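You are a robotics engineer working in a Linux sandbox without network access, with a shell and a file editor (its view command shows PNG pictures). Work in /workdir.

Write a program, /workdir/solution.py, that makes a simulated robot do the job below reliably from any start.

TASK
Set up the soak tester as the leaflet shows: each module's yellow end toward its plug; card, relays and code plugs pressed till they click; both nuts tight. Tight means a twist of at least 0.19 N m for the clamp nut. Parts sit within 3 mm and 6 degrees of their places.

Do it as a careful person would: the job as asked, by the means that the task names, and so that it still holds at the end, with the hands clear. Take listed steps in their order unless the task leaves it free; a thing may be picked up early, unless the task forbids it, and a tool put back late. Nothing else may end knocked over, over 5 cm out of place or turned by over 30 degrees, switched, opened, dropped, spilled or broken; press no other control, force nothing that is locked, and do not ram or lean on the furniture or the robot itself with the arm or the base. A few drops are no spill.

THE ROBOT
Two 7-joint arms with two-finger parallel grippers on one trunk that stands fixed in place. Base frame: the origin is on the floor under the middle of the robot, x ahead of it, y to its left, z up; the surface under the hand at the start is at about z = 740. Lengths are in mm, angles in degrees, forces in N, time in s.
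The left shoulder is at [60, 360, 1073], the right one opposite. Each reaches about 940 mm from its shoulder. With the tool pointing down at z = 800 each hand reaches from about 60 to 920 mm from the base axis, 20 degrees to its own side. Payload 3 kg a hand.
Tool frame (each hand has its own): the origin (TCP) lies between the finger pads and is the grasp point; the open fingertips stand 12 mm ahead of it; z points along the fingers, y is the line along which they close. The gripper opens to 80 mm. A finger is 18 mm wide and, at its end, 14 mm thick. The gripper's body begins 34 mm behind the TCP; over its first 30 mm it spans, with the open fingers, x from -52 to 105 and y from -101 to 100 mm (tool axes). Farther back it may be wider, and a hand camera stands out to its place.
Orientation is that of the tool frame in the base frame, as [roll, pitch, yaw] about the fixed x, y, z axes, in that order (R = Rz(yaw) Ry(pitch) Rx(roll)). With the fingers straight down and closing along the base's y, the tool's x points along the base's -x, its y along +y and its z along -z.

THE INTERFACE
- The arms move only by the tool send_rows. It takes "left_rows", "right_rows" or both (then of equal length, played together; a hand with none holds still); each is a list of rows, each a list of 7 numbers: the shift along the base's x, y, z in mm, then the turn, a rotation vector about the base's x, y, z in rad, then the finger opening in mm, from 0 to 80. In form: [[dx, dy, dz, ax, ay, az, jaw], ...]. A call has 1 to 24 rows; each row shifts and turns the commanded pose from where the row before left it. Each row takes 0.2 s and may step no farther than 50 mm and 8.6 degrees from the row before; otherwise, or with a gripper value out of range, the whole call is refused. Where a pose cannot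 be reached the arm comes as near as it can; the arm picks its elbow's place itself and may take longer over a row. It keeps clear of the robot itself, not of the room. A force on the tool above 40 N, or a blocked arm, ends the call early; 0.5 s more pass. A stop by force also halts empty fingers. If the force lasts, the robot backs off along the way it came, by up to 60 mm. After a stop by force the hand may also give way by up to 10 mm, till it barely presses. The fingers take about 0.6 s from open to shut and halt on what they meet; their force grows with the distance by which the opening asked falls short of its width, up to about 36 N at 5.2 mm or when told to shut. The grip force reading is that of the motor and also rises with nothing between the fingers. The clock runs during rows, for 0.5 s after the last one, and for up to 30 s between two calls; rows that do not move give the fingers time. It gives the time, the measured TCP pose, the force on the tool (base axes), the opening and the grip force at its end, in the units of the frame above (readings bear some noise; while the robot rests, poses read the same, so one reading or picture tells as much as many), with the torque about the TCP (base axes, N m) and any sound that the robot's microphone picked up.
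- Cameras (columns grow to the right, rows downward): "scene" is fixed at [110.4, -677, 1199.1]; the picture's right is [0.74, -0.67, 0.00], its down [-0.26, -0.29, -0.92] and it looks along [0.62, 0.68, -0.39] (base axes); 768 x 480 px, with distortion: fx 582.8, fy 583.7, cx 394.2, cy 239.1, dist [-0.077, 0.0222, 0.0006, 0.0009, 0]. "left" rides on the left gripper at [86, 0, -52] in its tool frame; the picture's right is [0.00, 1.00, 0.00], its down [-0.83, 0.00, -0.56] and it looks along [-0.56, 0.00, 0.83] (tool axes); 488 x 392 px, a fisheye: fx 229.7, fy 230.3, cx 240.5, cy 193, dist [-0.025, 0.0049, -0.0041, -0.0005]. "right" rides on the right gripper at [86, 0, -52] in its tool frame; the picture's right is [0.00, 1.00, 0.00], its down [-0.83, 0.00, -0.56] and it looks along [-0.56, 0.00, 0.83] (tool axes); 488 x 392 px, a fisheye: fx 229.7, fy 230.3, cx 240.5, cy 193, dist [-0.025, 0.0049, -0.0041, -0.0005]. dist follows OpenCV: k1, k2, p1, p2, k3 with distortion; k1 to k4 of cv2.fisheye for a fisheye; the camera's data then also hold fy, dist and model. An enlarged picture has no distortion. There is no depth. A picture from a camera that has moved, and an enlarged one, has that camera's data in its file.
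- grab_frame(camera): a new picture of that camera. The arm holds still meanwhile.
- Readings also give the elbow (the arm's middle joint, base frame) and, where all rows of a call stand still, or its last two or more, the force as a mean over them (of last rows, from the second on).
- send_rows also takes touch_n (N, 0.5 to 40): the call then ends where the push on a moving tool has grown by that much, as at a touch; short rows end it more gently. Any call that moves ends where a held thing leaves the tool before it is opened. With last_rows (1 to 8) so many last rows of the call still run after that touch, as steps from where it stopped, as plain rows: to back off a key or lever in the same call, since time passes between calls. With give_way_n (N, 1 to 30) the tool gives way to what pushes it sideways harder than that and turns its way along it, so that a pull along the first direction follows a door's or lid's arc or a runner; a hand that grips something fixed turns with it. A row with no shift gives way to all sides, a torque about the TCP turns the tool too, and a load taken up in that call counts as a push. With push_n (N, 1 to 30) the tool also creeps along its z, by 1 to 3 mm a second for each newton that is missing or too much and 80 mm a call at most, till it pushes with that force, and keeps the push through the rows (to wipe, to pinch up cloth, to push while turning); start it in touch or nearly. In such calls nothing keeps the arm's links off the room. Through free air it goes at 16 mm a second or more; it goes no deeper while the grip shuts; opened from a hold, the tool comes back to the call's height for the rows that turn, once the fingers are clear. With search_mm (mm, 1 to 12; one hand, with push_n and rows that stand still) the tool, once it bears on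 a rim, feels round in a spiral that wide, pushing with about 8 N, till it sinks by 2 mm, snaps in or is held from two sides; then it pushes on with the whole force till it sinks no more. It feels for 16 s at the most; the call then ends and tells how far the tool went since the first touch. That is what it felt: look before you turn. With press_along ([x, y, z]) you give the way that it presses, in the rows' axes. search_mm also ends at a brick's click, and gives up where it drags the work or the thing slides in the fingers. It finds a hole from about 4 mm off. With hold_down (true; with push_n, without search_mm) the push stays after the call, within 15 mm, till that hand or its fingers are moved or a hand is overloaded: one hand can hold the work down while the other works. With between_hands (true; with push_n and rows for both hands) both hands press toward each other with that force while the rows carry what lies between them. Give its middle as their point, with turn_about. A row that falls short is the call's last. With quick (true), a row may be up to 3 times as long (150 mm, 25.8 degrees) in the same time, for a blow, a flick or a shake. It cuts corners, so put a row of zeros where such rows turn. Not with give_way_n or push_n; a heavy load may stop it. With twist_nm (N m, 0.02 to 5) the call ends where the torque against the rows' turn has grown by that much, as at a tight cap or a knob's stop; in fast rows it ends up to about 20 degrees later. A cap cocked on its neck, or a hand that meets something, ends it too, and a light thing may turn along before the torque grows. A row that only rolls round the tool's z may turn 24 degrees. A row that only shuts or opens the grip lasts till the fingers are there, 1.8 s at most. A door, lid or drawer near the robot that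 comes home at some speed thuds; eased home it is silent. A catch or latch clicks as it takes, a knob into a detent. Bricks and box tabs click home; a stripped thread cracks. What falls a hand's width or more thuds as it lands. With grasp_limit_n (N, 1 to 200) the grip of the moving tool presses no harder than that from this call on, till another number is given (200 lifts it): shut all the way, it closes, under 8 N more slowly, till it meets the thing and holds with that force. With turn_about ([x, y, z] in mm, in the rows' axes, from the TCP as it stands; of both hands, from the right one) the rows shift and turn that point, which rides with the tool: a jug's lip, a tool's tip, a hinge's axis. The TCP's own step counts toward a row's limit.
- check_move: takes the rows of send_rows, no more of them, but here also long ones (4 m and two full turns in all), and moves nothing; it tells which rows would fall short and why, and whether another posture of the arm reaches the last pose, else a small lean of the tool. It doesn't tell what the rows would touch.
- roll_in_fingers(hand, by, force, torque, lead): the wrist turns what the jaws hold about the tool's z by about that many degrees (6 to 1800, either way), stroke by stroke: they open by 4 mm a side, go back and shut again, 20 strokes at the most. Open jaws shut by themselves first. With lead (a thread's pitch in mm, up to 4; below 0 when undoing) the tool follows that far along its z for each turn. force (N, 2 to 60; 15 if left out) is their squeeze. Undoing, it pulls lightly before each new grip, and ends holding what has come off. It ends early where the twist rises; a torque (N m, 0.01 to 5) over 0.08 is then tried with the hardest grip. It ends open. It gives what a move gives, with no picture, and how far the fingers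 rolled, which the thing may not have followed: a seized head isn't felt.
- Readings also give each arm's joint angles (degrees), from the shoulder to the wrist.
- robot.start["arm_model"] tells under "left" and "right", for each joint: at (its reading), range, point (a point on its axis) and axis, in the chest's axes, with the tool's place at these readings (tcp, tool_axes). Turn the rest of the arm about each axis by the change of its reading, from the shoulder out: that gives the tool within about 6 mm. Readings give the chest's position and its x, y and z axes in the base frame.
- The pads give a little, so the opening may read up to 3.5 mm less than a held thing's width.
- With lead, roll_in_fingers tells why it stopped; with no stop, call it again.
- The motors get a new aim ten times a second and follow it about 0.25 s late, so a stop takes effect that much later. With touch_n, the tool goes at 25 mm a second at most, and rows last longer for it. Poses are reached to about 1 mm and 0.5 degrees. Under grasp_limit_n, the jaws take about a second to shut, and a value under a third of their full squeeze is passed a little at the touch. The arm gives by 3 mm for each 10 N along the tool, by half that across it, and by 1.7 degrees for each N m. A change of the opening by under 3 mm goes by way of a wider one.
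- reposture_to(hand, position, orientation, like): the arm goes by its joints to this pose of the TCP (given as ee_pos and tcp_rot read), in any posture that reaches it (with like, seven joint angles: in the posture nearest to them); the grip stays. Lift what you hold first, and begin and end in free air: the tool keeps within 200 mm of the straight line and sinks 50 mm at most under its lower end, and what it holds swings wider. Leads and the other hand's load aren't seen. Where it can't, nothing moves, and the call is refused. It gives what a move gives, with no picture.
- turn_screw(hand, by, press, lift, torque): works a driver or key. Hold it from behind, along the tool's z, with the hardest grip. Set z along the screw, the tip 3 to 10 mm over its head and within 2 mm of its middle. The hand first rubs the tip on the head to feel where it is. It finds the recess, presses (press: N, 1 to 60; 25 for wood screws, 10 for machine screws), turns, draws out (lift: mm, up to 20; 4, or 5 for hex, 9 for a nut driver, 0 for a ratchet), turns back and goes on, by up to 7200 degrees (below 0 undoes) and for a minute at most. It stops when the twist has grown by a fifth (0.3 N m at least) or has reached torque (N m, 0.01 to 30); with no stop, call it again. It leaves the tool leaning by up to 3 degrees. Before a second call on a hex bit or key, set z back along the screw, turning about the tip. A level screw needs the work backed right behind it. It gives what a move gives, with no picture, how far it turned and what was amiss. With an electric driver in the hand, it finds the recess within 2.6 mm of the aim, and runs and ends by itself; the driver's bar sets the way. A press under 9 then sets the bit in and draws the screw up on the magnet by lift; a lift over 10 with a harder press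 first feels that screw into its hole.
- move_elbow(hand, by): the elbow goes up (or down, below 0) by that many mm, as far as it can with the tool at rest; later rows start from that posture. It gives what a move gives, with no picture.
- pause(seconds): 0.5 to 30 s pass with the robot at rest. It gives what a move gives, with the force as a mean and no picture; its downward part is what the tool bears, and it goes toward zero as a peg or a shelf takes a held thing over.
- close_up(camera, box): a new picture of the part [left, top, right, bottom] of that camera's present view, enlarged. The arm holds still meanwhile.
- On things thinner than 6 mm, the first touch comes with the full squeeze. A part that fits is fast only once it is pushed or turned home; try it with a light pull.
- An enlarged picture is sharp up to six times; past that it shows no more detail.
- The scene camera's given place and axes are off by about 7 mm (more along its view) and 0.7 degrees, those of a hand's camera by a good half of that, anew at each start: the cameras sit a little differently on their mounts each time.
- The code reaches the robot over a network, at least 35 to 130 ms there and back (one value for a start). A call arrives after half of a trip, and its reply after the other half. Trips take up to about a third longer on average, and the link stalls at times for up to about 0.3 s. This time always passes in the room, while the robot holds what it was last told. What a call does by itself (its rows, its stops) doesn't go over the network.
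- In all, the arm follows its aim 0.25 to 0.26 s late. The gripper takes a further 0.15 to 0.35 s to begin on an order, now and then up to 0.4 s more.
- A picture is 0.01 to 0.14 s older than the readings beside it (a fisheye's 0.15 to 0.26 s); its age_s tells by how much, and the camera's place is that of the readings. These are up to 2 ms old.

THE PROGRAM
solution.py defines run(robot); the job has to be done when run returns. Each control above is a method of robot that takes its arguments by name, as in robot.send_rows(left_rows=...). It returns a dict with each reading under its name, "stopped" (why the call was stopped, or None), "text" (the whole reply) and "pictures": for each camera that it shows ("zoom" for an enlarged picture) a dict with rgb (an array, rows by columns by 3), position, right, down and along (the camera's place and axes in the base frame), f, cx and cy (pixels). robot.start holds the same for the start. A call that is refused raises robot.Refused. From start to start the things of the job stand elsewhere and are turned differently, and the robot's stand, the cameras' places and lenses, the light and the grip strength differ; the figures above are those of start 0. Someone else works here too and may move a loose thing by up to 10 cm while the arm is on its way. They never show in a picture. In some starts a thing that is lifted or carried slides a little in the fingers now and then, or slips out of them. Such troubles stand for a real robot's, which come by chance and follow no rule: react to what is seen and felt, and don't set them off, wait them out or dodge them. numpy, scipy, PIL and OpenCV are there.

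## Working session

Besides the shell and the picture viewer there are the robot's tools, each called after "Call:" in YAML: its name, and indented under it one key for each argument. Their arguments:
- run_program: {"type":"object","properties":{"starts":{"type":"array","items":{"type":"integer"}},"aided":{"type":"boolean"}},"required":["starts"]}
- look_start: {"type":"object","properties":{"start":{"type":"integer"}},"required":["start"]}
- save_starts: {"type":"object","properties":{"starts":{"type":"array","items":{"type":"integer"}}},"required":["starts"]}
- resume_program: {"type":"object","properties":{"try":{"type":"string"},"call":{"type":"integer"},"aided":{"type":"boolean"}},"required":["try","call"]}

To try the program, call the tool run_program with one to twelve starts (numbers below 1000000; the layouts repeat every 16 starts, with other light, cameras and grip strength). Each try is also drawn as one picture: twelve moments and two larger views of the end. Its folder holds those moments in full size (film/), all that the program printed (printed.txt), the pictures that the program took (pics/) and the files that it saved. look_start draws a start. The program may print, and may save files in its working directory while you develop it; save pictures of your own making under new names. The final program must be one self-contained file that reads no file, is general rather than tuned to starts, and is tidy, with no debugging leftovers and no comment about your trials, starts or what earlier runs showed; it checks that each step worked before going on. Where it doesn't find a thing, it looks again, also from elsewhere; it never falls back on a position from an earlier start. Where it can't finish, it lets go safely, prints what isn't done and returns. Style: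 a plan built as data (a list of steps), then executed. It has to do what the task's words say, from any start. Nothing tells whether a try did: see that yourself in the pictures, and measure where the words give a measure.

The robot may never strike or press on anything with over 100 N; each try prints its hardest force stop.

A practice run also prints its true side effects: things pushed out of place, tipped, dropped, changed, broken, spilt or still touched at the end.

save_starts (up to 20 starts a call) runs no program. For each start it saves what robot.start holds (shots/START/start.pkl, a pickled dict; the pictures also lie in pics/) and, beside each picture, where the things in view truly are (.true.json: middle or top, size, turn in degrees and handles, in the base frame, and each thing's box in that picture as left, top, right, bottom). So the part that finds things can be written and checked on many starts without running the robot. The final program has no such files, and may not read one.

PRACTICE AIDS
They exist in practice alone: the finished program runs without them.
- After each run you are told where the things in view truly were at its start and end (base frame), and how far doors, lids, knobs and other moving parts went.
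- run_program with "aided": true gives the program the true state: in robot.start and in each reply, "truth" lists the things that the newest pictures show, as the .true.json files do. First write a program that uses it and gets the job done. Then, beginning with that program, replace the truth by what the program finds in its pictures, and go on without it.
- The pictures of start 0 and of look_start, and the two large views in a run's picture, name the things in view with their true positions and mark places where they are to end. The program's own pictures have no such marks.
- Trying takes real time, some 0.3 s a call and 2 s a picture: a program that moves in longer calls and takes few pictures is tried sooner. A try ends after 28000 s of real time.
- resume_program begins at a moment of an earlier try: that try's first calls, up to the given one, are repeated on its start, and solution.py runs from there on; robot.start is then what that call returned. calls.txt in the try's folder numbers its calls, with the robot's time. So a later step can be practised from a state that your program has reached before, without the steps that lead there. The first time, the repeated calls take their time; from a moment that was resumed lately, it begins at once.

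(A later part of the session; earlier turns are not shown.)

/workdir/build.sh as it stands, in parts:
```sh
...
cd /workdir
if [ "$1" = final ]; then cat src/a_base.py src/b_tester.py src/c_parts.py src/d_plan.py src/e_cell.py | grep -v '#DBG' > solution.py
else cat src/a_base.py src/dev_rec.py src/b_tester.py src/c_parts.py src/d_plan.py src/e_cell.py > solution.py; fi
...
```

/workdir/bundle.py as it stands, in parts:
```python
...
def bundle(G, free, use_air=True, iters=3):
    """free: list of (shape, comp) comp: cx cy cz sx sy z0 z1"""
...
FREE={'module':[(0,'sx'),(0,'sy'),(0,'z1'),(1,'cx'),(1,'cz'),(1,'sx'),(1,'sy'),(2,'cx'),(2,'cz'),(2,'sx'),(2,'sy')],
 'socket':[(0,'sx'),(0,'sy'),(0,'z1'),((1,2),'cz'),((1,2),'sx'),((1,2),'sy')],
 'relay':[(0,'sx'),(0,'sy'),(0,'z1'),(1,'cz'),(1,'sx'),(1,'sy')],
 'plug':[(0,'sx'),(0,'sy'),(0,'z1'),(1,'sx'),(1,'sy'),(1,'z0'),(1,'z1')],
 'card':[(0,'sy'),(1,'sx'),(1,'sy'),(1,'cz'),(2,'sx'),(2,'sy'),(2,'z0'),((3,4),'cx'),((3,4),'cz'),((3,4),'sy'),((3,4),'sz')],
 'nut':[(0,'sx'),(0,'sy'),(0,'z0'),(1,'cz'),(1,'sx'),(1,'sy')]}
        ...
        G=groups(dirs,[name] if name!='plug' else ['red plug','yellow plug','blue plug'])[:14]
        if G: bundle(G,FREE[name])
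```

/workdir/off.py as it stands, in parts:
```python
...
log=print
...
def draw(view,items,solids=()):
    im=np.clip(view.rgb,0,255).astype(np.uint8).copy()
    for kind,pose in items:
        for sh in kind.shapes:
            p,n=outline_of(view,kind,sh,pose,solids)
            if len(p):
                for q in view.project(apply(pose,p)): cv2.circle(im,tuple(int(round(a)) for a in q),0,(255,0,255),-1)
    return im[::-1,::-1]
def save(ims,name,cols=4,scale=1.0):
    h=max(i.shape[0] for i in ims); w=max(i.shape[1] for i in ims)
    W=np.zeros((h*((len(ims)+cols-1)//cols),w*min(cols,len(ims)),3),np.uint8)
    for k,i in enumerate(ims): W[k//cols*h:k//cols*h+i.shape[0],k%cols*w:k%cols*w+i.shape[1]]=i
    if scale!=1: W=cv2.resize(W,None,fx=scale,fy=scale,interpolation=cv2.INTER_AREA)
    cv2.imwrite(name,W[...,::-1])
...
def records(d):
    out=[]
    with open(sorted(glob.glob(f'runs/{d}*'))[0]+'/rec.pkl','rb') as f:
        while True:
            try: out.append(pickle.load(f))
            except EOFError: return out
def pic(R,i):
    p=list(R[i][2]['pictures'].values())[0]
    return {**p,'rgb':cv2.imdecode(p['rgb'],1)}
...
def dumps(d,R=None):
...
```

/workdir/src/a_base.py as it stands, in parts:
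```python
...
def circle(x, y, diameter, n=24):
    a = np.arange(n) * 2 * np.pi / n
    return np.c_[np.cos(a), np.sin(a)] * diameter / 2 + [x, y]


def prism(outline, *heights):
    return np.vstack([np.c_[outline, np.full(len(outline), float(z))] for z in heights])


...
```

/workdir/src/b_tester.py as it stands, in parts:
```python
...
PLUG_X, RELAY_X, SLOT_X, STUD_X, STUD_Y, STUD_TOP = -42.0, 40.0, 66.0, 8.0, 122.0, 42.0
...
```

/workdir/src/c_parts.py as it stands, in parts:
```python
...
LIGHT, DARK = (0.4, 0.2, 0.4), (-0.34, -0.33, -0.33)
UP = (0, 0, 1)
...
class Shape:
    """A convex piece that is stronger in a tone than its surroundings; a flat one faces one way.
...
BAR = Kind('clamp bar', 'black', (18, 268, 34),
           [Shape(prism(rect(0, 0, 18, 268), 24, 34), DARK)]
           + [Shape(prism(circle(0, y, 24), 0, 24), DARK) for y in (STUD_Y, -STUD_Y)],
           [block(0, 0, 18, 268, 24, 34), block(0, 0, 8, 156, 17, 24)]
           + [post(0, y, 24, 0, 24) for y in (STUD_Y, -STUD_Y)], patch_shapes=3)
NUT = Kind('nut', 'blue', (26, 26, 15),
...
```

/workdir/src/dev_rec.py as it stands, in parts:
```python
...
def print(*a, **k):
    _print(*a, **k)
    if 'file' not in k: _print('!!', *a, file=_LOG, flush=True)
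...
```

```bash
cd /workdir && python - <<'E'
import glob,re,numpy as np
for d in sorted(glob.glob('runs/014_*')):
    L=[re.sub(' +',' ',l) for l in open(d+'/log.txt')]; out=[]; cur=None; oh=[l.split()[1] for l in L if l.startswith('overhang')]; tries={}; slides=[]
    for l in L:
        if ' call ' in l and not l.startswith(('TROUBLE','LOST')): cur=l.split(' call ')[0]; arm=l.split(' call ')[1].split()[1][0]; lean=l.rsplit('[',1)[1].split()[1]
        if l.startswith(' over'):
            tries[cur]=tries.get(cur,0)+1
            if cur.startswith('module') and tries[cur]<3: out.append(f"{arm}{lean}:{l.split('left')[1].split()[0]}")
        if l.startswith(' seated') and cur.startswith('module'): out.append('z'+l.split('[')[1].split(']')[0].split()[2]+' |')
        if l.startswith(' hand'):
            z=float(l.split('[')[1].split(']')[0].split()[2])
            if abs(z)>0.5: slides.append((cur,z))
    print(d[9:],oh,' '.join(out),{k:v for k,v in tries.items() if v>1},slides, sum('PIVOT' in l for l in L),sum('press' in l for l in L))
E
cat > t.py <<'E'
from off import *
ims=[]
for s,name in ((10,'socket 2'),(8,'socket 3')):
    d=f'014_start{s}'; R=records(d)
    L=open(f'runs/{d}/log.txt').read().split('\n')
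    c0=[int(l.split()[3]) for l in L if l.startswith(name+' call')][0]; n=0
    for i in range(c0,c0+9):
        if R[i][0]=='close_up' and n<2: ims.append(cv2.resize(pic(R,i)['rgb'],(330,330))[::-1,::-1]); n+=1
D=dumps('014_start11')
for t,k,vs,p in D:
    if t=='lost': ims.append(cv2.resize(draw(vs[1],[]),(330,330)))
save(ims,'/tmp/a.png',5)
E
python t.py
```

```text
start0 ['1.3', '0.9'] l-4.:0.22 z0.25 | l-12.:0.02 z-0.03 | l-25.:0.79 z0.46 | r0.:1.59 r0.:2.49 z-0.56 | {'socket 3': 2, 'module 4': 3, 'card': 2} [('socket 4', -0.8)] 0 1
start1 ['0.86', '0.65'] l-4.:1.05 z0.28 | l-12.:0.06 z0.18 | l-25.:0.54 z0.26 | r0.:3.13 r0.:0.73 z0.5 | {'module 4': 2, 'card': 2} [] 0 1
start10 ['1.14', '0.84']  {} [] 0 0
start11 ['1.0', '1.31']  {'socket 1': 13} [] 0 0
start2 ['0.96', '0.76'] l-4.:0.35 z0.16 | l-12.:1.25 z0.51 | l-25.:0.11 z-0.04 | r0.:1.17 z-0.12 | {'socket 1': 4} [] 0 2
start3 ['1.24', '1.03'] l-4.:1.04 z-0.14 | l-12.:0.61 z0.02 | l-25.:-1.27 z0.21 | r0.:1.04 z-0.05 | {'socket 1': 3, 'socket 2': 3, 'relay 3': 3} [('module 3', -2.84)] 0 0
start4 ['0.81', '1.28'] l-4.:0.87 z-0.34 | l-12.:0.26 z-0.22 | l-25.:1.03 z-0.12 | r0.:0.09 z0.09 | {'socket 1': 3} [] 0 0
start5 ['1.24', '0.91'] l-4.:1.77 l-4.:1.97 z-0.01 | l-12.:1.08 z0.15 | l-25.:-0.94 z0.32 | r0.:-0.04 z0.59 | {'socket 2': 4, 'module 1': 14} [('module 3', 1.93)] 0 1
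start6 ['1.2', '0.83'] l-4.:0.7 z-0.53 | r-8.:-0.04 z0.01 | l-25.:1.25 z-0.29 | r0.:0.39 z-0.22 | {'socket 2': 4, 'socket 3': 2, 'socket 4': 4, 'red plug': 7} [] 0 2
start7 ['0.65', '1.29'] l-4.:1.91 l-4.:1.61 z0.36 | l-12.:1.01 z-0.22 | l-20.:1.33 z0.07 | r0.:0.42 z-0.41 | {'socket 4': 4, 'module 1': 14} [] 0 1
start8 ['0.92', '1.12'] l-4.:2.78 l-4.:3.18 z0.56 | l-12.:0.68 z-0.38 | l-25.:0.54 z0.13 | r-25.:0.05 z0.33 | {'socket 1': 3, 'socket 3': 4, 'module 1': 3} [('module 4', -0.56)] 0 0
start9 ['0.85', '0.41'] l-4.:0.92 z0.06 | l-12.:0.4 z-0.06 | l-25.:-0.0 z0.28 | r0.:0.8 z0.61 | {'relay 1': 2} [] 0 1
```

View /tmp/a.png

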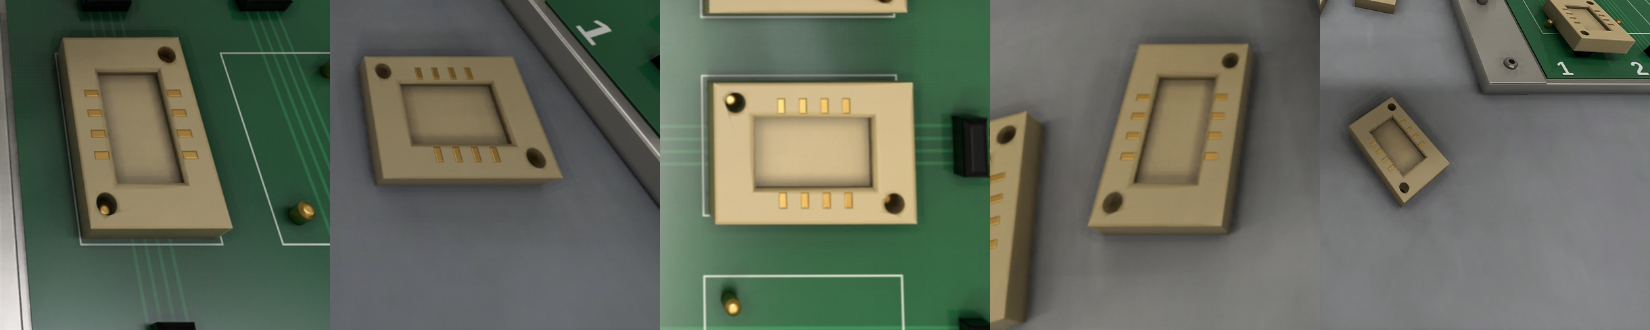

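```bash
cd /workdir && for s in 5 7; do sed 's/  */ /g' runs/014_start$s/log.txt | sed -n '/^module 1/,/^module 2/p' | grep -E "over|down" | sed -E 's/.*(left|down) ([-0-9.]+).*/\2/' | tr '\n' ' '; echo; done; python - <<'E'
import glob,re,numpy as np
np.set_printoptions(precision=2,suppress=True)
S={}
for d in sorted(glob.glob('runs/014_*')):
    L=[re.sub(' +',' ',l) for l in open(d+'/log.txt')]; seq=[]
    for l in L:
        if ' call ' in l and not l.startswith(('TROUBLE','LOST')):
            cur=l.split(' call ')[0].split(); cur=cur[-1] if cur[-1]=='plug' else cur[0]; arm=l.split(' call ')[1].split()[1][0]; g=l.split('grip ')[1].split()[0]
            seq=[]; S.setdefault((cur,arm,g),[]).append(seq)
        m=re.match(r' over \((.*), (.*)\) \[.*?\] left (\S+) of (\S+) \[(.*?)\]',l)
        if m: seq.append((float(m[1]),float(m[2]),float(m[3])))
        m=re.match(r' seated \[(.*?)\]',l)
        if m: seq.append(np.array(m[1].split(),float))
for k,v in sorted(S.items()):
    v=[s for s in v if s]
    if not v: continue
    seat=np.array([s[-1] for s in v if isinstance(s[-1],np.ndarray)]); ov=[[x for x in s if isinstance(x,tuple)] for s in v]
    print(k,len(v),'wins',[o[-1][:2] for o in ov if len(o)>1],'left',np.mean([o[-1][2] for o in ov if len(o)<13]).round(2),'miss',np.round([o[0][2] for o in ov if len(o)>1],1),'seated',(seat.mean(0),seat.std(0)) if len(seat) else '')
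E
```

```text
1.77 1.97 2.05 2.15 1.86 2.85 2.66 3.45 2.75 2.95 2.65 2.73 2.64 -0.28 0.59 
1.91 1.61 2.45 1.65 1.65 2.64 2.44 2.24 2.26 1.96 2.16 2.47 2.56 0.18 1.16 
('card', 'r', '60') 10 wins [(1.1, 0.0), (1.1, 0.0)] left -0.22 miss [7.5 7.6] seated 
('module', 'l', '15') 31 wins [(-3.3, 0.0), (-3.3, 0.0), (-1.1, 0.0)] left 0.56 miss [1.8 1.9 2.8] seated (array([ 0.11, -0.08,  0.06]), array([0.44, 0.36, 0.27]))
('module', 'r', '15') 11 wins [(-1.1, 0.0), (1.1, 0.0)] left 0.54 miss [1.6 3.1] seated (array([0.28, 0.23, 0.07]), array([0.4 , 0.36, 0.38]))
('plug', 'l', '15') 4 wins [(-2.2, 0.0)] left 0.45 miss [8.9] seated 
('plug', 'r', '15') 36 wins [] left 0.21 miss [] seated 
('relay', 'l', '22') 5 wins [] left 0.79 miss [] seated 
('relay', 'r', '22') 35 wins [(-1.1, 0.0), (1.1, 0.0)] left 1.18 miss [3.7 7.7] seated 
('socket', 'l', '32') 12 wins [(-3.3, 0.0), (0.0, 0.9), (-1.1, 0.0), (-1.1, 0.0), (-1.1, 0.0)] left 0.52 miss [15.   7.1  6.3  6.3  5.9] seated (array([ 0.04, -0.02,  0.35]), array([0.38, 0.26, 0.24]))
('socket', 'l', '46') 6 wins [(-1.1, 0.0), (0.0, 0.9)] left 1.83 miss [6.5 7.6] seated (array([-0.09, -0.17,  0.3 ]), array([0.29, 0.43, 0.59]))
('socket', 'r', '46') 24 wins [(1.1, 0.0), (0.0, 0.9), (1.1, 0.0), (0.0, 0.9), (0.0, 0.9), (0.0, 0.9)] left 1.03 miss [6.4 6.6 6.8 6.3 6.3 6.6] seated (array([-0.23,  0.04,  0.26]), array([0.28, 0.34, 0.34]))
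```

```bash
cd /workdir && python - <<'E'
s=open('src/c_parts.py').read()
s=s.replace("""           + [Shape(prism(circle(0, y, 24), 0, 24), DARK) for y in (STUD_Y, -STUD_Y)],
""","""           + [Shape(prism(circle(0, y, 24), 0, 24), DARK) for y in (STUD_Y, -STUD_Y)]
           + [Shape(prism(circle(0, y, 10.5, 16), 34), DARK, UP) for y in (STUD_Y, -STUD_Y)],
""")
open('src/c_parts.py','w').write(s)
s=open('bundle.py').read()
s=s.replace(" 'nut':["," 'clamp bar':[(0,'sx'),(0,'sy'),(0,'z0'),(0,'z1'),((1,2),'sx'),((1,2),'sy'),((1,2),'z1'),((3,4),'cz'),((3,4),'sx'),((3,4),'sy')],\n 'nut':[").replace("if G: bundle(G,FREE[name])","if G: bundle(G,FREE[name],use_air=name!='clamp bar')")
open('bundle.py','w').write(s)
E
python bundle.py "clamp bar" 014_start1 014_start4 014_start5 014_start8; python bundle.py card 014_start{0,1,2,3,4,5,6,7,8,9}; cat > t.py <<'E'
from off import *
ims=[]
for s in (4,8):
  D=dumps(f'014_start{s}')
  for n,(t,k,vs,p) in enumerate(D):
    if t=='take' and k is BAR:
        for v in vs: ims.append(cv2.resize(draw(v,[(k,p)]),(480,480),interpolation=cv2.INTER_AREA))
save(ims[:4],'/tmp/a.png',4)
E
python t.py
```

```text
clamp bar 4 med 0.165 z [-15.1 -15.8 -15.2 -15.6] dx [ 0.  0.  0. -0.]
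    0 centre [0. 0.] size [ 17.94 267.99] z 24.01 33.89
    1 centre [  0. 122.] size [24.25 24.05] z 0.0 24.11
    2 centre [   0. -122.] size [24.25 24.05] z 0.0 24.11
    3 centre [  0. 122.] size [9.97 9.88] z 34.13 34.13
    4 centre [   0. -122.] size [9.97 9.88] z 34.13 34.13
card 10 med 0.083 z [-7.9 -7.6 -8.2 -7.3 -7.6 -7.9 -7.9 -7.8 -8.  -7.5] dx [-0.   0.   0.   0.   0.1 -0.1 -0.1 -0.   0.   0. ]
    0 centre [0. 0.] size [ 1.6  60.27] z 7.0 35.0
    1 centre [0. 0.] size [ 6.67 59.13] z 45.6 45.6
    2 centre [0. 0.] size [ 6.69 59.26] z 34.26 45.7
    3 centre [-1.79 14.  ] size [ 0.   15.99] z 13.24 29.23
    4 centre [ -1.79 -14.  ] size [ 0.   15.99] z 13.24 29.23
```

View /tmp/a.png

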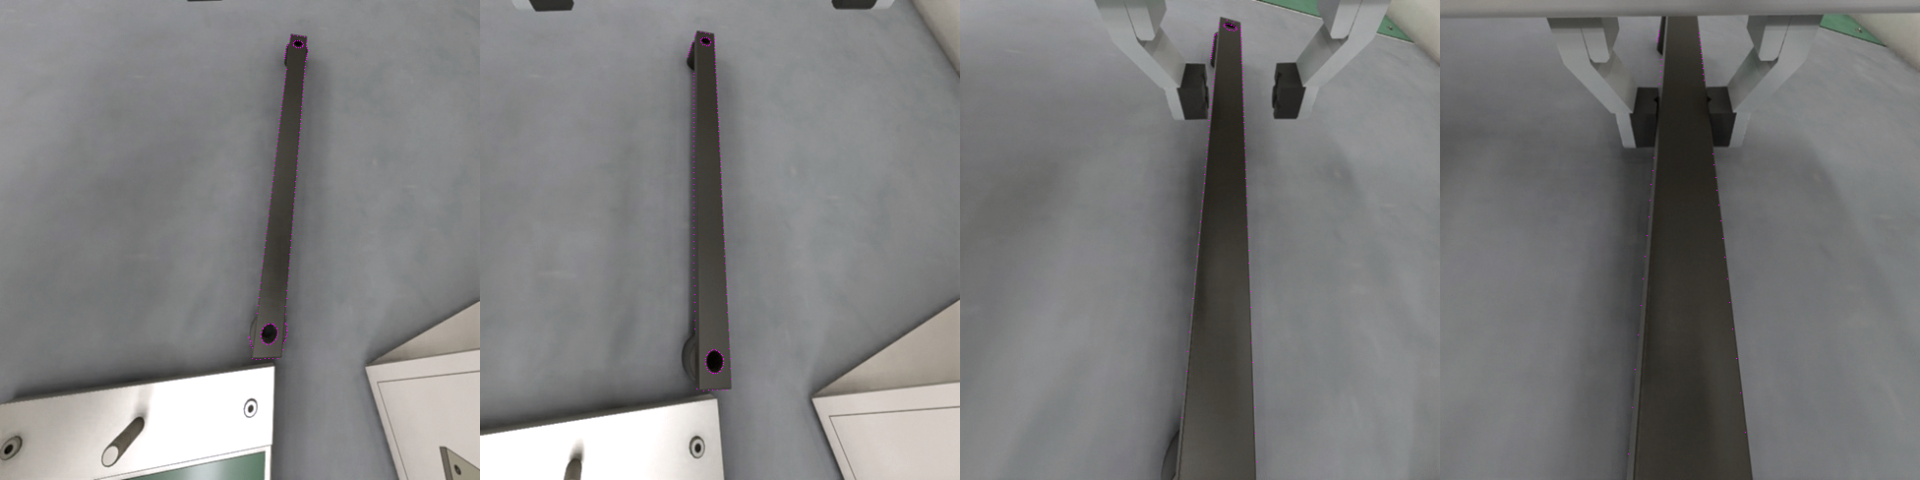

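```bash
cd /workdir; ls; wc -l src/*; cat build.sh; cat src/a_base.py
```

```text
build.sh
bundle.py
cal0res.pkl
lg
lib0.py
meas.py
mont.py
off.py
pics
resume.py
runs
shots
solution.py
src
start0
t.py
vis0.py
  403 src/a_base.py
  173 src/b_tester.py
  254 src/c_parts.py
  176 src/d_plan.py
   49 src/dev_rec.py
   20 src/dev_run1.py
  443 src/e_cell.py
  187 src/e_exp.py
  387 src/old_a_base.py
 2092 total
#!/bin/bash
cd /workdir
if [ "$1" = final ]; then cat src/a_base.py src/b_tester.py src/c_parts.py src/d_plan.py src/e_cell.py | grep -v '#DBG' > solution.py
else cat src/a_base.py src/dev_rec.py src/b_tester.py src/c_parts.py src/d_plan.py src/e_cell.py > solution.py; fi
python -m pyflakes solution.py 2>/dev/null; mkdir -p /tmp/chk; cd /tmp/chk; python -c "import sys; sys.path.insert(0,'/workdir'); sys.dont_write_bytecode=True; import solution"
"""Sets up the soak tester: sockets, modules, card, relays, code plugs, clamp bar and nuts.

Lengths are in mm and angles in degrees; poses are 4 x 4 matrices. Once an arm has found the tester
it works in the tester's frame: on the circuit board, in the middle of the row of sockets, with x
toward the card slot and y to the left. A part's frame lies in the middle of its underside and is
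parallel to the tester's when the part is seated.
"""
from dataclasses import dataclass
from itertools import combinations, product

import cv2
import numpy as np
from scipy.ndimage import gaussian_filter1d
from scipy.optimize import least_squares
from scipy.spatial.transform import Rotation


class Trouble(Exception):
    """A step went wrong in a way that another attempt may mend."""


# ---------------------------------------------------------------- geometry

def shift(x=0.0, y=0.0, z=0.0):
    pose = np.eye(4)
    pose[:3, 3] = x, y, z
    return pose


def turn(x=0.0, y=0.0, z=0.0):
    """The pose for a rotation vector in degrees."""
    pose = np.eye(4)
    pose[:3, :3] = cv2.Rodrigues(np.radians([x, y, z]))[0]
    return pose


def nudge(v):
    return shift(*v[:3]) @ turn(*v[3:6])


def inverse(pose):
    return np.linalg.inv(pose)


def apply(pose, points):
    return np.asarray(points, float) @ pose[:3, :3].T + pose[:3, 3]


def turn_of(pose):
    return np.degrees(Rotation.from_matrix(pose[:3, :3]).as_rotvec())


def wrap(angle, middle=0.0, period=360.0):
    return (angle - middle + period / 2) % period - period / 2 + middle


def yaw_of(pose):
    return np.degrees(np.arctan2(pose[1, 0] - pose[0, 1], pose[0, 0] + pose[1, 1]))


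def tilt_of(pose):
    return np.degrees(np.arccos(np.clip(pose[2, 2], -1, 1)))


def gap(a, b):
    return np.linalg.norm(a[:3, 3] - b[:3, 3])


def angle_between(a, b):
    return np.linalg.norm(turn_of(inverse(a) @ b))


def rect(x, y, sx, sy):
    return np.array([[-1, -1], [1, -1], [1, 1], [-1, 1]]) * [sx / 2, sy / 2] + [x, y]


def circle(x, y, diameter, n=24):
    a = np.arange(n) * 2 * np.pi / n
    return np.c_[np.cos(a), np.sin(a)] * diameter / 2 + [x, y]


def prism(outline, *heights):
    return np.vstack([np.c_[outline, np.full(len(outline), float(z))] for z in heights])


@dataclass
class Box:
    """A solid block; its upright edges may be rounded."""
    pose: np.ndarray
    half: np.ndarray
    radius: float = 0.0

    def at(self, pose):
        return Box(pose @ self.pose, self.half, self.radius)

    def corners(self):
        return apply(self.pose, np.array(list(product((-1, 1), repeat=3))) * self.half)

    def local(self, points):
        return (points - self.pose[:3, 3]) @ self.pose[:3, :3]

    def distance(self, points):
        """How far each point is outside the block; below zero within it."""
        q = np.abs(self.local(points)) - self.half + [self.radius, self.radius, 0]
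        across = np.hypot(*np.maximum(q[:, :2], 0).T) + np.minimum(q[:, :2].max(1), 0) - self.radius
        return np.hypot(np.maximum(across, 0), np.maximum(q[:, 2], 0)) + np.minimum(np.maximum(across, q[:, 2]), 0)

    def entry(self, eye, points, grow):
        """Where each ray from the eye enters the block, as a share of the way to its point."""
        start = self.local(eye)
        way = self.local(points) - start + 1e-9
        half = np.maximum(self.half + grow - np.array([0.2, 0.2, 0]) * self.radius, 0.1)
        a, b = (-half - start) / way, (half - start) / way
        near, far = np.minimum(a, b).max(1), np.maximum(a, b).min(1)
        return np.where((near < far) & (near > 0), near, np.inf)


def block(x, y, sx, sy, low, high):
    return Box(shift(x, y, (low + high) / 2), np.array([sx, sy, high - low]) / 2)


def post(x, y, diameter, low, high):
    return Box(shift(x, y, (low + high) / 2), np.array([diameter, diameter, high - low]) / 2, diameter / 2)


# ---------------------------------------------------------------- the hand

DOWN = np.diag([-1.0, 1.0, -1.0, 1.0])
MOUNT = np.array([[0, -0.82667, -0.56269, 86.3], [1, 0, 0, 0], [0, -0.56269, 0.82667, -51.5], [0, 0, 0, 1]])
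TIP = 12.0
PALM = [block(0, 0, 42, 204, -120, -34), block(-41.5, 0, 23, 36, -82, -44), block(93, 0, 38, 36, -84, -46)]


def tool_pose(position, yaw=0.0, lean=0.0):
    """Fingers down, turned by yaw; a positive lean swings them away from the camera's side."""
    return shift(*position) @ turn(z=yaw) @ turn(y=-lean) @ DOWN


def fingers(opening):
    """The blocks of both fingers in the tool's frame: the pad, and the shank that slants outward."""
    steps = ((18, 0, 14.5, -6, TIP), (21, 0, 20, -16, -6), (21, 4, 26.5, -34, -16))
    return [block(0, side * (opening + inner + outer) / 2, width, outer - inner, low, high)
            for side in (-1, 1) for width, inner, outer, low, high in steps]


# ---------------------------------------------------------------- pictures

class View:
    """A picture, with the poses of its camera and of the hand that carries it."""

    def __init__(self, picture, arm):
        self.data = picture
        self.gain = arm.gain  #DBG
        self.rgb = np.asarray(picture['rgb'], np.float32) * np.asarray(arm.gain, np.float32)
        u, _, vt = np.linalg.svd(np.stack([picture['right'], picture['down'], picture['along']], 1))
        given = shift(*picture['position'])
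        given[:3, :3] = u @ vt
        self.given = inverse(arm.frame) @ given
        self.camera = self.given @ arm.correction
        self.tool = self.given @ inverse(MOUNT)
        self.opening = float(arm.reading('width'))
        self.size = np.array(self.rgb.shape[1::-1])
        self._tones, self._colours = {}, None

    @property
    def eye(self):
        return self.camera[:3, 3]

    def project(self, points, camera=None):
        camera = self.camera if camera is None else camera
        p = (np.atleast_2d(points) - camera[:3, 3]) @ camera[:3, :3]
        d = self.data
        if d.get('model') == 'fisheye':
            r = np.maximum(np.hypot(p[:, 0], p[:, 1]), 1e-9)
            t = np.minimum(np.arctan2(r, p[:, 2]), 1.5)
            scale = t * np.polyval([*d['dist'][::-1], 1], t * t) / r
        else:
            scale = 1 / np.maximum(p[:, 2], 1.0)
        return p[:, :2] * scale[:, None] * [d['f'], d.get('fy', d['f'])] + [d['cx'], d['cy']]

    def on_level(self, pixels, z):
        """The points at height z that these pixels show."""
        d = self.data
        q = (np.atleast_2d(pixels) - [d['cx'], d['cy']]) / [d['f'], d.get('fy', d['f'])]
        if d.get('model') == 'fisheye':
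            t = r = np.maximum(np.hypot(*q.T), 1e-9)
            for _ in range(4):
                t = r / np.polyval([*d['dist'][::-1], 1], t * t)
            q = q * (np.tan(np.minimum(t, 1.5)) / r)[:, None]
        rays = np.c_[q, np.ones(len(q))] @ self.camera[:3, :3].T
        return self.eye + rays * ((z - self.eye[2]) / np.minimum(rays[:, 2], -1e-3))[:, None]

    def inside(self, pixels, margin=0.0):
        return np.all((pixels >= margin) & (pixels <= self.size - 1 - margin), axis=-1)

    def pixels_per_mm(self, point):
        p = (point - self.eye) @ self.camera[:3, :3]
        return self.data['f'] / max(np.linalg.norm(p) if self.data.get('model') == 'fisheye' else p[2], 1.0)

    def hand(self):
        return [box.at(self.tool) for box in fingers(self.opening) + PALM[:1]]

    def tone(self, weights):
        if weights not in self._tones:
            self._tones[weights] = self.rgb @ np.array(weights, np.float32)
        return self._tones[weights]

    def colour(self, name):
        """A mask of the pixels that have this colour; the bench is mid grey."""
        if self._colours is None:
            hue, chroma, value = cv2.split(cv2.cvtColor(cv2.GaussianBlur(self.rgb, (0, 0), 0.8), cv2.COLOR_RGB2HSV))
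            hue, lit = wrap(hue, 150), value > 45
            cell = max(1.0, 4 * self.pixels_per_mm(self.on_level(self.size / 2, 0)[0]))
            coarse = cv2.resize(np.minimum(value, 255).astype(np.uint8), None, fx=1 / cell, fy=1 / cell)
            around = cv2.resize(cv2.medianBlur(coarse, 15), value.shape[::-1])
            self._colours = {
                'red': (np.abs(hue + 2) < 11) & (chroma > 0.42) & lit,
                'orange': (np.abs(hue - 19) < 10) & (chroma > 0.42) & lit,
                'tan': (np.abs(hue - 39) < 11) & (chroma > 0.2) & (chroma < 0.6) & (value > 65),
                'yellow': (np.abs(hue - 47) < 11) & (chroma > 0.52) & lit,
                'green': (np.abs(hue - 140) < 35) & (chroma > 0.3) & (value > 25),
                'blue': (np.abs(hue - 218) < 20) & (chroma > 0.42) & (value > 30),
                'black': (value < 58) & (chroma * value < 22),
                'white': (value > 1.22 * around) & (chroma < 0.17)}
        return self._colours[name].astype(np.uint8)

    def profiles(self, weights, pixels, normals, offsets, half_width=2.0):
        """The tone along each normal, averaged over a short stretch of the edge."""
        along = normals[:, ::-1] * [-1, 1]
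        side = np.linspace(-half_width, half_width, 5)
        q = (pixels[:, None, None] + normals[:, None, None] * offsets[:, None, None]
             + along[:, None, None] * side[:, None]).astype(np.float32).reshape(len(pixels), -1, 2)
        values = cv2.remap(self.tone(weights), q[..., 0], q[..., 1], cv2.INTER_LINEAR,
                           borderMode=cv2.BORDER_REPLICATE)
        return values.reshape(len(pixels), len(offsets), -1).mean(2)

    def flat(self, plane, xs, ys):
        """The picture laid flat on a plane's x-y grid, and where on that grid it shows anything."""
        x, y = np.meshgrid(xs, ys, indexing='ij')
        q = self.project(apply(plane, np.c_[x.ravel(), y.ravel(), np.zeros(x.size)]))
        q = np.clip(q, -50, 2000).astype(np.float32).reshape(*x.shape, 2)
        return cv2.remap(self.rgb, q[..., 0], q[..., 1], cv2.INTER_LINEAR), self.inside(q, 1)


def peaks(response, offsets):
    """For each row: the offset of the highest value, that value, and whether it is a true peak."""
    rows = np.arange(len(response))
    i = np.clip(response.argmax(1), 1, len(offsets) - 2)
    a, b, c = response[rows, i - 1], response[rows, i], response[rows, i + 1]
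    true = (b >= a) & (b >= c)
    part = np.where(true, (a - c) / (2 * (a - 2 * b + c) - 1e-9), 0)
    return offsets[i] + part * (offsets[1] - offsets[0]), b, true


# ---------------------------------------------------------------- arms

SCATTER = 0.3


class Arm:
    """One arm with its gripper and camera. Its poses are those that its camera's data give.

    Rows are steps from the commanded pose, which no reading tells: the aim is the estimate of it,
    and the doubt that estimate's variance. The tool comes to rest within SCATTER of it.
    """

    def __init__(self, robot, name):
        self.robot, self.name = robot, name
        self.side = 1 if name == 'left' else -1
        self.frame, self.correction, self.gain = np.eye(4), np.eye(4), np.ones(3)
        self.shoulder = np.array([60.0, 360.0 * self.side, 1073.0])
        self.reply = robot.start
        self.jaw, self.overhang, self.heard = 80.0, 0.0, ''
        self.bias, self.bias_count = np.zeros(3), 0
        self.first_picture = robot.start['pictures'][name]
        self.view_of(self.first_picture)
        self.aim, self.doubt = self.pose, SCATTER ** 2

    def work_in(self, frame):
        """From now on poses are taken in this frame."""
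        self.frame, self.aim = self.frame @ frame, inverse(frame) @ self.aim
        self.shoulder = apply(inverse(frame), self.shoulder)

    def reading(self, what):
        return np.array(self.reply[f'{self.name}_{what}'], float)

    @property
    def pose(self):
        pose = shift(*(self.reading('ee_pos') + self.bias))
        pose[:3, :3] = Rotation.from_euler('xyz', self.reading('tcp_rot'), degrees=True).as_matrix()
        return inverse(self.frame) @ pose

    def view_of(self, picture):
        view = View(picture, self)
        self.bias_count = min(self.bias_count + 1, 12)
        self.bias = self.bias + self.frame[:3, :3] @ (view.tool - self.pose)[:3, 3] / self.bias_count
        return view

    def picture(self):
        return self.view_of(self.robot.grab_frame(camera=self.name)['pictures'][self.name])

    def lens(self, tool):
        """A stand-in view with this camera's lens, for telling where things will show."""
        view = View(self.first_picture, self)
        view.tool, view.camera = tool, tool @ MOUNT @ self.correction
        return view

    def close_up(self, points, margin=8.0):
        """An enlarged picture of these points."""
        lens = self.lens(self.pose)
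        q = np.clip(lens.project(points), 0, lens.size)
        half = int(np.clip(np.ptp(q, axis=0).max() / 2 + margin, 41, 150))
        middle = np.clip((q.min(0) + q.max(0)) // 2, half, lens.size - half)
        box = [int(v) for v in (*(middle - half), *(middle + half))]
        return self.view_of(self.robot.close_up(camera=self.name, box=box)['pictures']['zoom'])

    def stretch(self, pose):
        """How far the wrist is from the shoulder at a pose, and the last joint's angle there."""
        x, y, z = (self.shoulder - pose[:3, 3]) @ pose[:3, :3]
        return np.hypot(z + 207, np.hypot(x, y) - 88), wrap(self.side * np.degrees(np.arctan2(y, x)), -45)

    def reaches(self, pose, limit=709.0):
        length, joint = self.stretch(pose)
        return length < limit and -185 < joint < 105

    def between(self, a, b, fractions):
        """Poses on the way from a to b; the wrist turns the way round that its range allows."""
        yaws = [wrap(yaw_of(p @ DOWN), -50 * self.side) for p in (a, b)]
        tilts = [turn_of(p @ DOWN @ turn(z=-yaw)) for p, yaw in zip((a, b), yaws)]
        ends = np.c_[[a[:3, 3], b[:3, 3]], tilts, yaws]
        return [shift(*v[:3]) @ turn(*v[3:6]) @ turn(z=v[6]) @ DOWN
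                for v in (ends[0] + (ends[1] - ends[0]) * f for f in fractions)]

    def path(self, goals, step):
        """Poses through the goals in turn, with a soft start and stop on the longer legs."""
        poses, start = [], self.aim
        for goal in goals:
            way = self.between(start, goal, np.linspace(0, 1, 5))
            angle = sum(angle_between(p, q) for p, q in zip(way, way[1:]))
            n = int(np.ceil(max(gap(start, goal) / step, angle / 7.5, 1)))
            sizes = np.r_[0.4, np.ones(n), 0.4] if step > 10 and n > 1 else np.ones(n)
            poses += self.between(start, goal, np.cumsum(sizes) / sizes.sum())
            start = goal
        return poses

    def command(self, name, **arguments):
        try:
            self.reply = getattr(self.robot, name)(**arguments)
        except self.robot.Refused as refusal:
            raise Trouble(f'a move was refused: {refusal}') from None
        self.heard += str(self.reply.get('heard', ''))

    def restart(self):
        """After a stop the robot goes on from where the tool stands."""
        self.aim, self.doubt = self.pose, SCATTER ** 2

    def play(self, poses, **options):
        """Sends the poses as rows. Returns why they were stopped, or None."""
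        axes = self.frame[:3, :3]
        for first in range(0, len(poses), 24):
            batch = poses[first:first + 24]
            rows = [np.r_[axes @ (b - a)[:3, 3], axes @ np.radians(turn_of(b @ inverse(a))), self.jaw]
                    for a, b in zip([self.aim, *batch], batch)]
            self.command('send_rows', **{f'{self.name}_rows': (np.round(rows, 6) + 0.0).tolist()}, **options)
            self.aim = batch[-1]
            if self.reply['stopped'] or 'out of reach' in self.reply['text']:
                self.restart()
                return self.reply['stopped'] or 'out of reach'
        return None

    def move(self, *goals, step=40.0, jaw=None, **options):
        """Goes through free air and comes to rest; the readings then refine the aim."""
        self.jaw = self.jaw if jaw is None else float(np.clip(jaw, 0, 80))
        self.doubt += 0.005 + 0.3 * min(gap(self.aim, goals[-1]) / 200, 1)
        poses = self.path(goals, step)
        stopped = self.play(poses + poses[-1:] * 2, **options)
        if stopped:
            raise Trouble(f'the {self.name} arm was stopped: {stopped}')
        if np.linalg.norm(self.reading('wrist_force')) < 4:
            share = self.doubt / (self.doubt + SCATTER ** 2) if gap(self.aim, self.pose) < 2 else 1
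            self.aim, self.doubt = self.between(self.aim, self.pose, [share])[0], share * SCATTER ** 2

    def feel(self, depth, force, step=1.0):
        """Goes straight down by depth or until the push has grown by force, and eases the push.

        Tells whether it met something.
        """
        start, doubt = self.aim, self.doubt
        n = int(np.ceil(max(depth, step) / step))
        stopped = self.play([shift(z=-depth * (k + 1) / n) @ start for k in range(n)], touch_n=force)
        if stopped and 'as much as was asked' not in stopped:
            raise Trouble(f'the {self.name} arm was stopped: {stopped}')
        here = shift(z=self.pose[2, 3] - start[2, 3]) @ start
        if stopped:
            self.aim, self.doubt = here, doubt
        elif here[2, 3] > self.aim[2, 3] + 1.2:
            self.play([here, here])
        return self.aim is here

    def set_jaw(self, opening):
        self.jaw = float(np.clip(opening, 0, 80))
        self.play([self.aim] * 5)
        return float(self.reading('width'))
```

```bash
cd /workdir; cat src/b_tester.py
```

```text
# ---------------------------------------------------------------- the tester and the cameras' mounts

BENCH = -13.8
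BENCH_Z = 740.0
CHANNELS = (72.0, 24.0, -24.0, -72.0)
OUTLINE = (47.6, 33.65)
CIRCUIT = rect(10, 0, 140, 204)
PINS = ((18, -11.5), (-18, 11.5))
PLUG_X, RELAY_X, SLOT_X, STUD_X, STUD_Y, STUD_TOP = -42.0, 40.0, 66.0, 8.0, 122.0, 42.0
LEAFLET_WIDTH = 420.0
CALIBRATION = ((30, 180, 0, 5), (130, 90, 0, 0), (30, 85, 0, 30), (-80, 90, 0, 15), (-30, 85, 45, 25), (10, 85, 90, 8),
               (80, 85, 45, -5), (120, 90, 0, 25), (30, 85, -30, 14), (50, 85, -60, 0))
PLATE = block(10, 0, 148, 280, BENCH, 0)
TESTER = ([PLATE, block(SLOT_X, 0, 10.7, 74, 0, 10)]
          + [post(STUD_X, y, 8, 0, STUD_TOP) for y in (STUD_Y, -STUD_Y)]
          + [block(PLUG_X, y, 6, 8, 0, 6.7) for y in CHANNELS]
          + [block(RELAY_X, y, 6, 14, 0, 6.7) for y in CHANNELS]
          + [post(x, y + dy, 4, 0, 7.2) for y in CHANNELS for x, dy in PINS])


def outline_samples():
    """Points on the four white outlines that are printed on the board, with the lines' directions."""
    points, tangents = [], []
    for y in CHANNELS:
        for t in np.linspace(-0.42, 0.42, 10):
            for s in (-0.5, 0.5):
                points += [[t * OUTLINE[0], y + s * OUTLINE[1], 0], [s * OUTLINE[0], y + t * OUTLINE[1], 0]]
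                tangents += [[1, 0, 0], [0, 1, 0]]
    return np.array(points), np.array(tangents, float)


def bench_gain(view):
    """The gains of red, green and blue that make the bench mid grey."""
    rgb, seen = view.flat(shift(z=BENCH_Z), np.arange(570, 900, 5.0), np.arange(-450, 400, 5.0))
    return 110 / np.median(rgb[seen], axis=0)


def find_tester(view):
    """The tester's rough pose in the base frame from its green board, or None."""
    xs, ys = np.arange(450, 1050, 2.0), np.arange(-500, 500, 2.0)
    rgb, _ = view.flat(shift(z=BENCH_Z - BENCH), xs, ys)
    green = (rgb[..., 1] > 1.25 * rgb[..., 0]) & (rgb[..., 1] > 1.1 * rgb[..., 2])
    green = cv2.morphologyEx(green.astype(np.uint8), cv2.MORPH_CLOSE, np.ones((5, 5), np.uint8))
    for contour in cv2.findContours(green, cv2.RETR_EXTERNAL, cv2.CHAIN_APPROX_SIMPLE)[0]:
        (col, row), (long, short), angle = cv2.minAreaRect(contour)
        if long < short:
            long, short, angle = short, long, angle + 90
        if abs(2 * long - 204) < 20 and abs(2 * short - 140) < 20:
            middle = shift(xs[0] + 2 * row, ys[0] + 2 * col, BENCH_Z - BENCH)
            return middle @ turn(z=wrap(-angle, 0, 180)) @ shift(-CIRCUIT[:, 0].mean())
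    return None


def match_outlines(view):
    """The shift of the tester in its plane by which the outlines cover the lines in the view."""
    xs, ys = np.arange(-42, 42, 0.5), np.arange(-107, 107, 0.5)
    rgb, seen = view.flat(np.eye(4), xs, ys)
    lines = cv2.morphologyEx(rgb[..., 0], cv2.MORPH_TOPHAT, np.ones((5, 5), np.uint8))
    lines = cv2.GaussianBlur(np.minimum(lines, 40) * seen, (0, 0), 1.5)
    pattern = np.zeros(lines.shape, np.float32)
    for y in CHANNELS:
        corners = (rect(0, y, *OUTLINE) - [xs[0], ys[0]])[:, ::-1] * 2
        cv2.polylines(pattern, [np.round(corners).astype(np.int32)], True, 1.0)
    match = cv2.matchTemplate(lines, pattern[30:-30, 30:-30], cv2.TM_CCOEFF)
    row, col = np.unravel_index(match.argmax(), match.shape)
    return shift((row - 30) / 2, (col - 30) / 2)


def measure_outlines(view):
    """Points of the outlines, the pixels at which the view shows them, and the lines' normals there."""
    points, tangents = outline_samples()
    tester = match_outlines(view)
    scale = view.pixels_per_mm(tester[:3, 3])
    for reach in (2.5, 1.2, 0.7):
        pixels = view.project(apply(tester, points))
        normals = (view.project(apply(tester, points + tangents)) - pixels)[:, ::-1] * [-1, 1]
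        normals /= np.linalg.norm(normals, axis=1)[:, None]
        offsets = np.arange(-reach * scale - 5, reach * scale + 5, 0.25)
        red = view.profiles((1, 0, 0), pixels, normals, offsets, 1.5 * scale)
        ridge = gaussian_filter1d(red, 4, axis=1) - gaussian_filter1d(red, 10, axis=1)
        offset, height, good = peaks(ridge[:, 16:-16], offsets[16:-16])
        good &= (height > 2.5) & view.inside(pixels, 8)
        found = pixels + normals * offset[:, None]

        def misses(v, at=tester):
            return ((view.project(apply(at @ nudge(v), points)) - found) * normals).sum(1)

        v = least_squares(lambda v: np.r_[misses(v)[good], 0.1 * v], np.zeros(6), loss='soft_l1', f_scale=0.4).x
        tester = tester @ nudge(v)
    good &= np.abs(misses(v)) < 0.7
    return points[good], found[good], normals[good]


def solve_mount(sightings):
    """The camera's offset on its mount and the tester's pose that explain all the sightings.

    Each picture's given place is allowed a small error of its own. Also tells how large those are.
    """
    def misses(v):
        correction, tester = nudge(v[:6]), nudge(v[6:12])
        rows = [((view.project(apply(tester, points), shift(*error) @ view.given @ correction) - pixels) * normals)
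                .sum(1) / view.pixels_per_mm(tester[:3, 3])
                for (view, (points, pixels, normals)), error in zip(sightings, v[12:].reshape(-1, 3))]
        return np.concatenate(rows + [0.02 * v[:3], 0.2 * v[3:6], 0.5 * v[9:11], v[12:]])

    v = least_squares(misses, np.zeros(12 + 3 * len(sightings)), loss='soft_l1', f_scale=0.3).x
    return nudge(v[:6]), nudge(v[6:12]), float(np.sqrt(np.mean(v[12:] ** 2)))


def calibrate(arm):
    """Looks at the outlines from several places and angles, to learn the camera's true place."""
    sightings = []
    for aside, distance, yaw, lean in CALIBRATION:
        for back in range(0, 150, 5):
            pose = tool_pose([-back, arm.side * (aside + back / 4), 0], -arm.side * yaw, lean) @ shift(z=-distance)
            if arm.reaches(pose, 705):
                break
        arm.move(pose, step=30, jaw=80)
        view = arm.close_up(prism(rect(0, arm.side * np.clip(aside, -24, 24), 48, 130), 0))
        found = measure_outlines(view)
        if len(found[0]) >= 40:
            sightings.append((view, found))
    if len(sightings) < 7:
        raise Trouble('the outlines on the board are not clear to see')
    correction, tester, scatter = solve_mount(sightings)
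    if scatter > 0.5:
        raise Trouble('the views of the board do not agree')
    arm.correction = correction
    arm.work_in(tester)
    log(arm.name, arm.frame[:3, 3], turn_of(arm.frame), arm.correction[:3, 3], turn_of(arm.correction), round(scatter, 2), len(sightings))  #DBG


def gauge_fingers(arm):
    """Touches a bare spot of the board, to learn how far the fingertips reach past where they seem."""
    spot = tool_pose([PLUG_X, 48 * arm.side, TIP + 4])
    arm.move(shift(z=55) @ spot, jaw=0)
    arm.move(spot, step=15)
    if not arm.feel(9, 2.5, step=0.4):
        raise Trouble('the board is not where it was seen')
    arm.overhang = arm.pose[2, 3] - TIP
    arm.move(shift(z=60) @ spot, step=20)
    log('overhang', round(arm.overhang, 2))  #DBG


def find_leaflet(views):
    """A leaning wall on the line along which the leaflet stands on the bench, or None."""
    xs, ys = np.arange(110, 330, 2.0), np.arange(-450, 550, 4.0)
    points = []
    for view in views:
        bench, seen = view.flat(shift(z=BENCH), xs - 200, ys)
        grey = np.median(bench[seen])
        rgb, seen = view.flat(shift(z=BENCH), xs, ys)
        white = ((rgb.min(2) > 1.25 * grey) & seen).astype(np.uint8)
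        white = cv2.morphologyEx(white, cv2.MORPH_OPEN, np.ones((4, 3), np.uint8))
        points += [(xs[column.argmax()], y) for y, column in zip(ys, white.T) if column.any()]
    if len(points) < 25:
        return None
    points, best = np.array(points), (0, None, None)
    for yaw in np.arange(-25, 25.1, 0.5):
        local = apply(turn(z=-yaw), prism(points, 0))
        near = np.abs(local[:, :1] - np.arange(110, 330, 2.0)) < 3.5
        on_line = local[near[:, near.sum(0).argmax()]]
        best = max(best, (len(on_line), yaw, on_line), key=lambda b: b[0])
    count, yaw, on_line = best
    if count < 25:
        return None
    along = np.unique(on_line[:, 1].round())
    covered = np.abs(along[:, None] - along) < LEAFLET_WIDTH / 2
    along = along[covered[covered.sum(1).argmax()]]
    foot = turn(z=yaw) @ shift(np.median(on_line[:, 0]), (along[0] + along[-1]) / 2, BENCH) @ turn(y=15)
    return block(20, 0, 40, LEAFLET_WIDTH + 70, 0, 230).at(foot)
```

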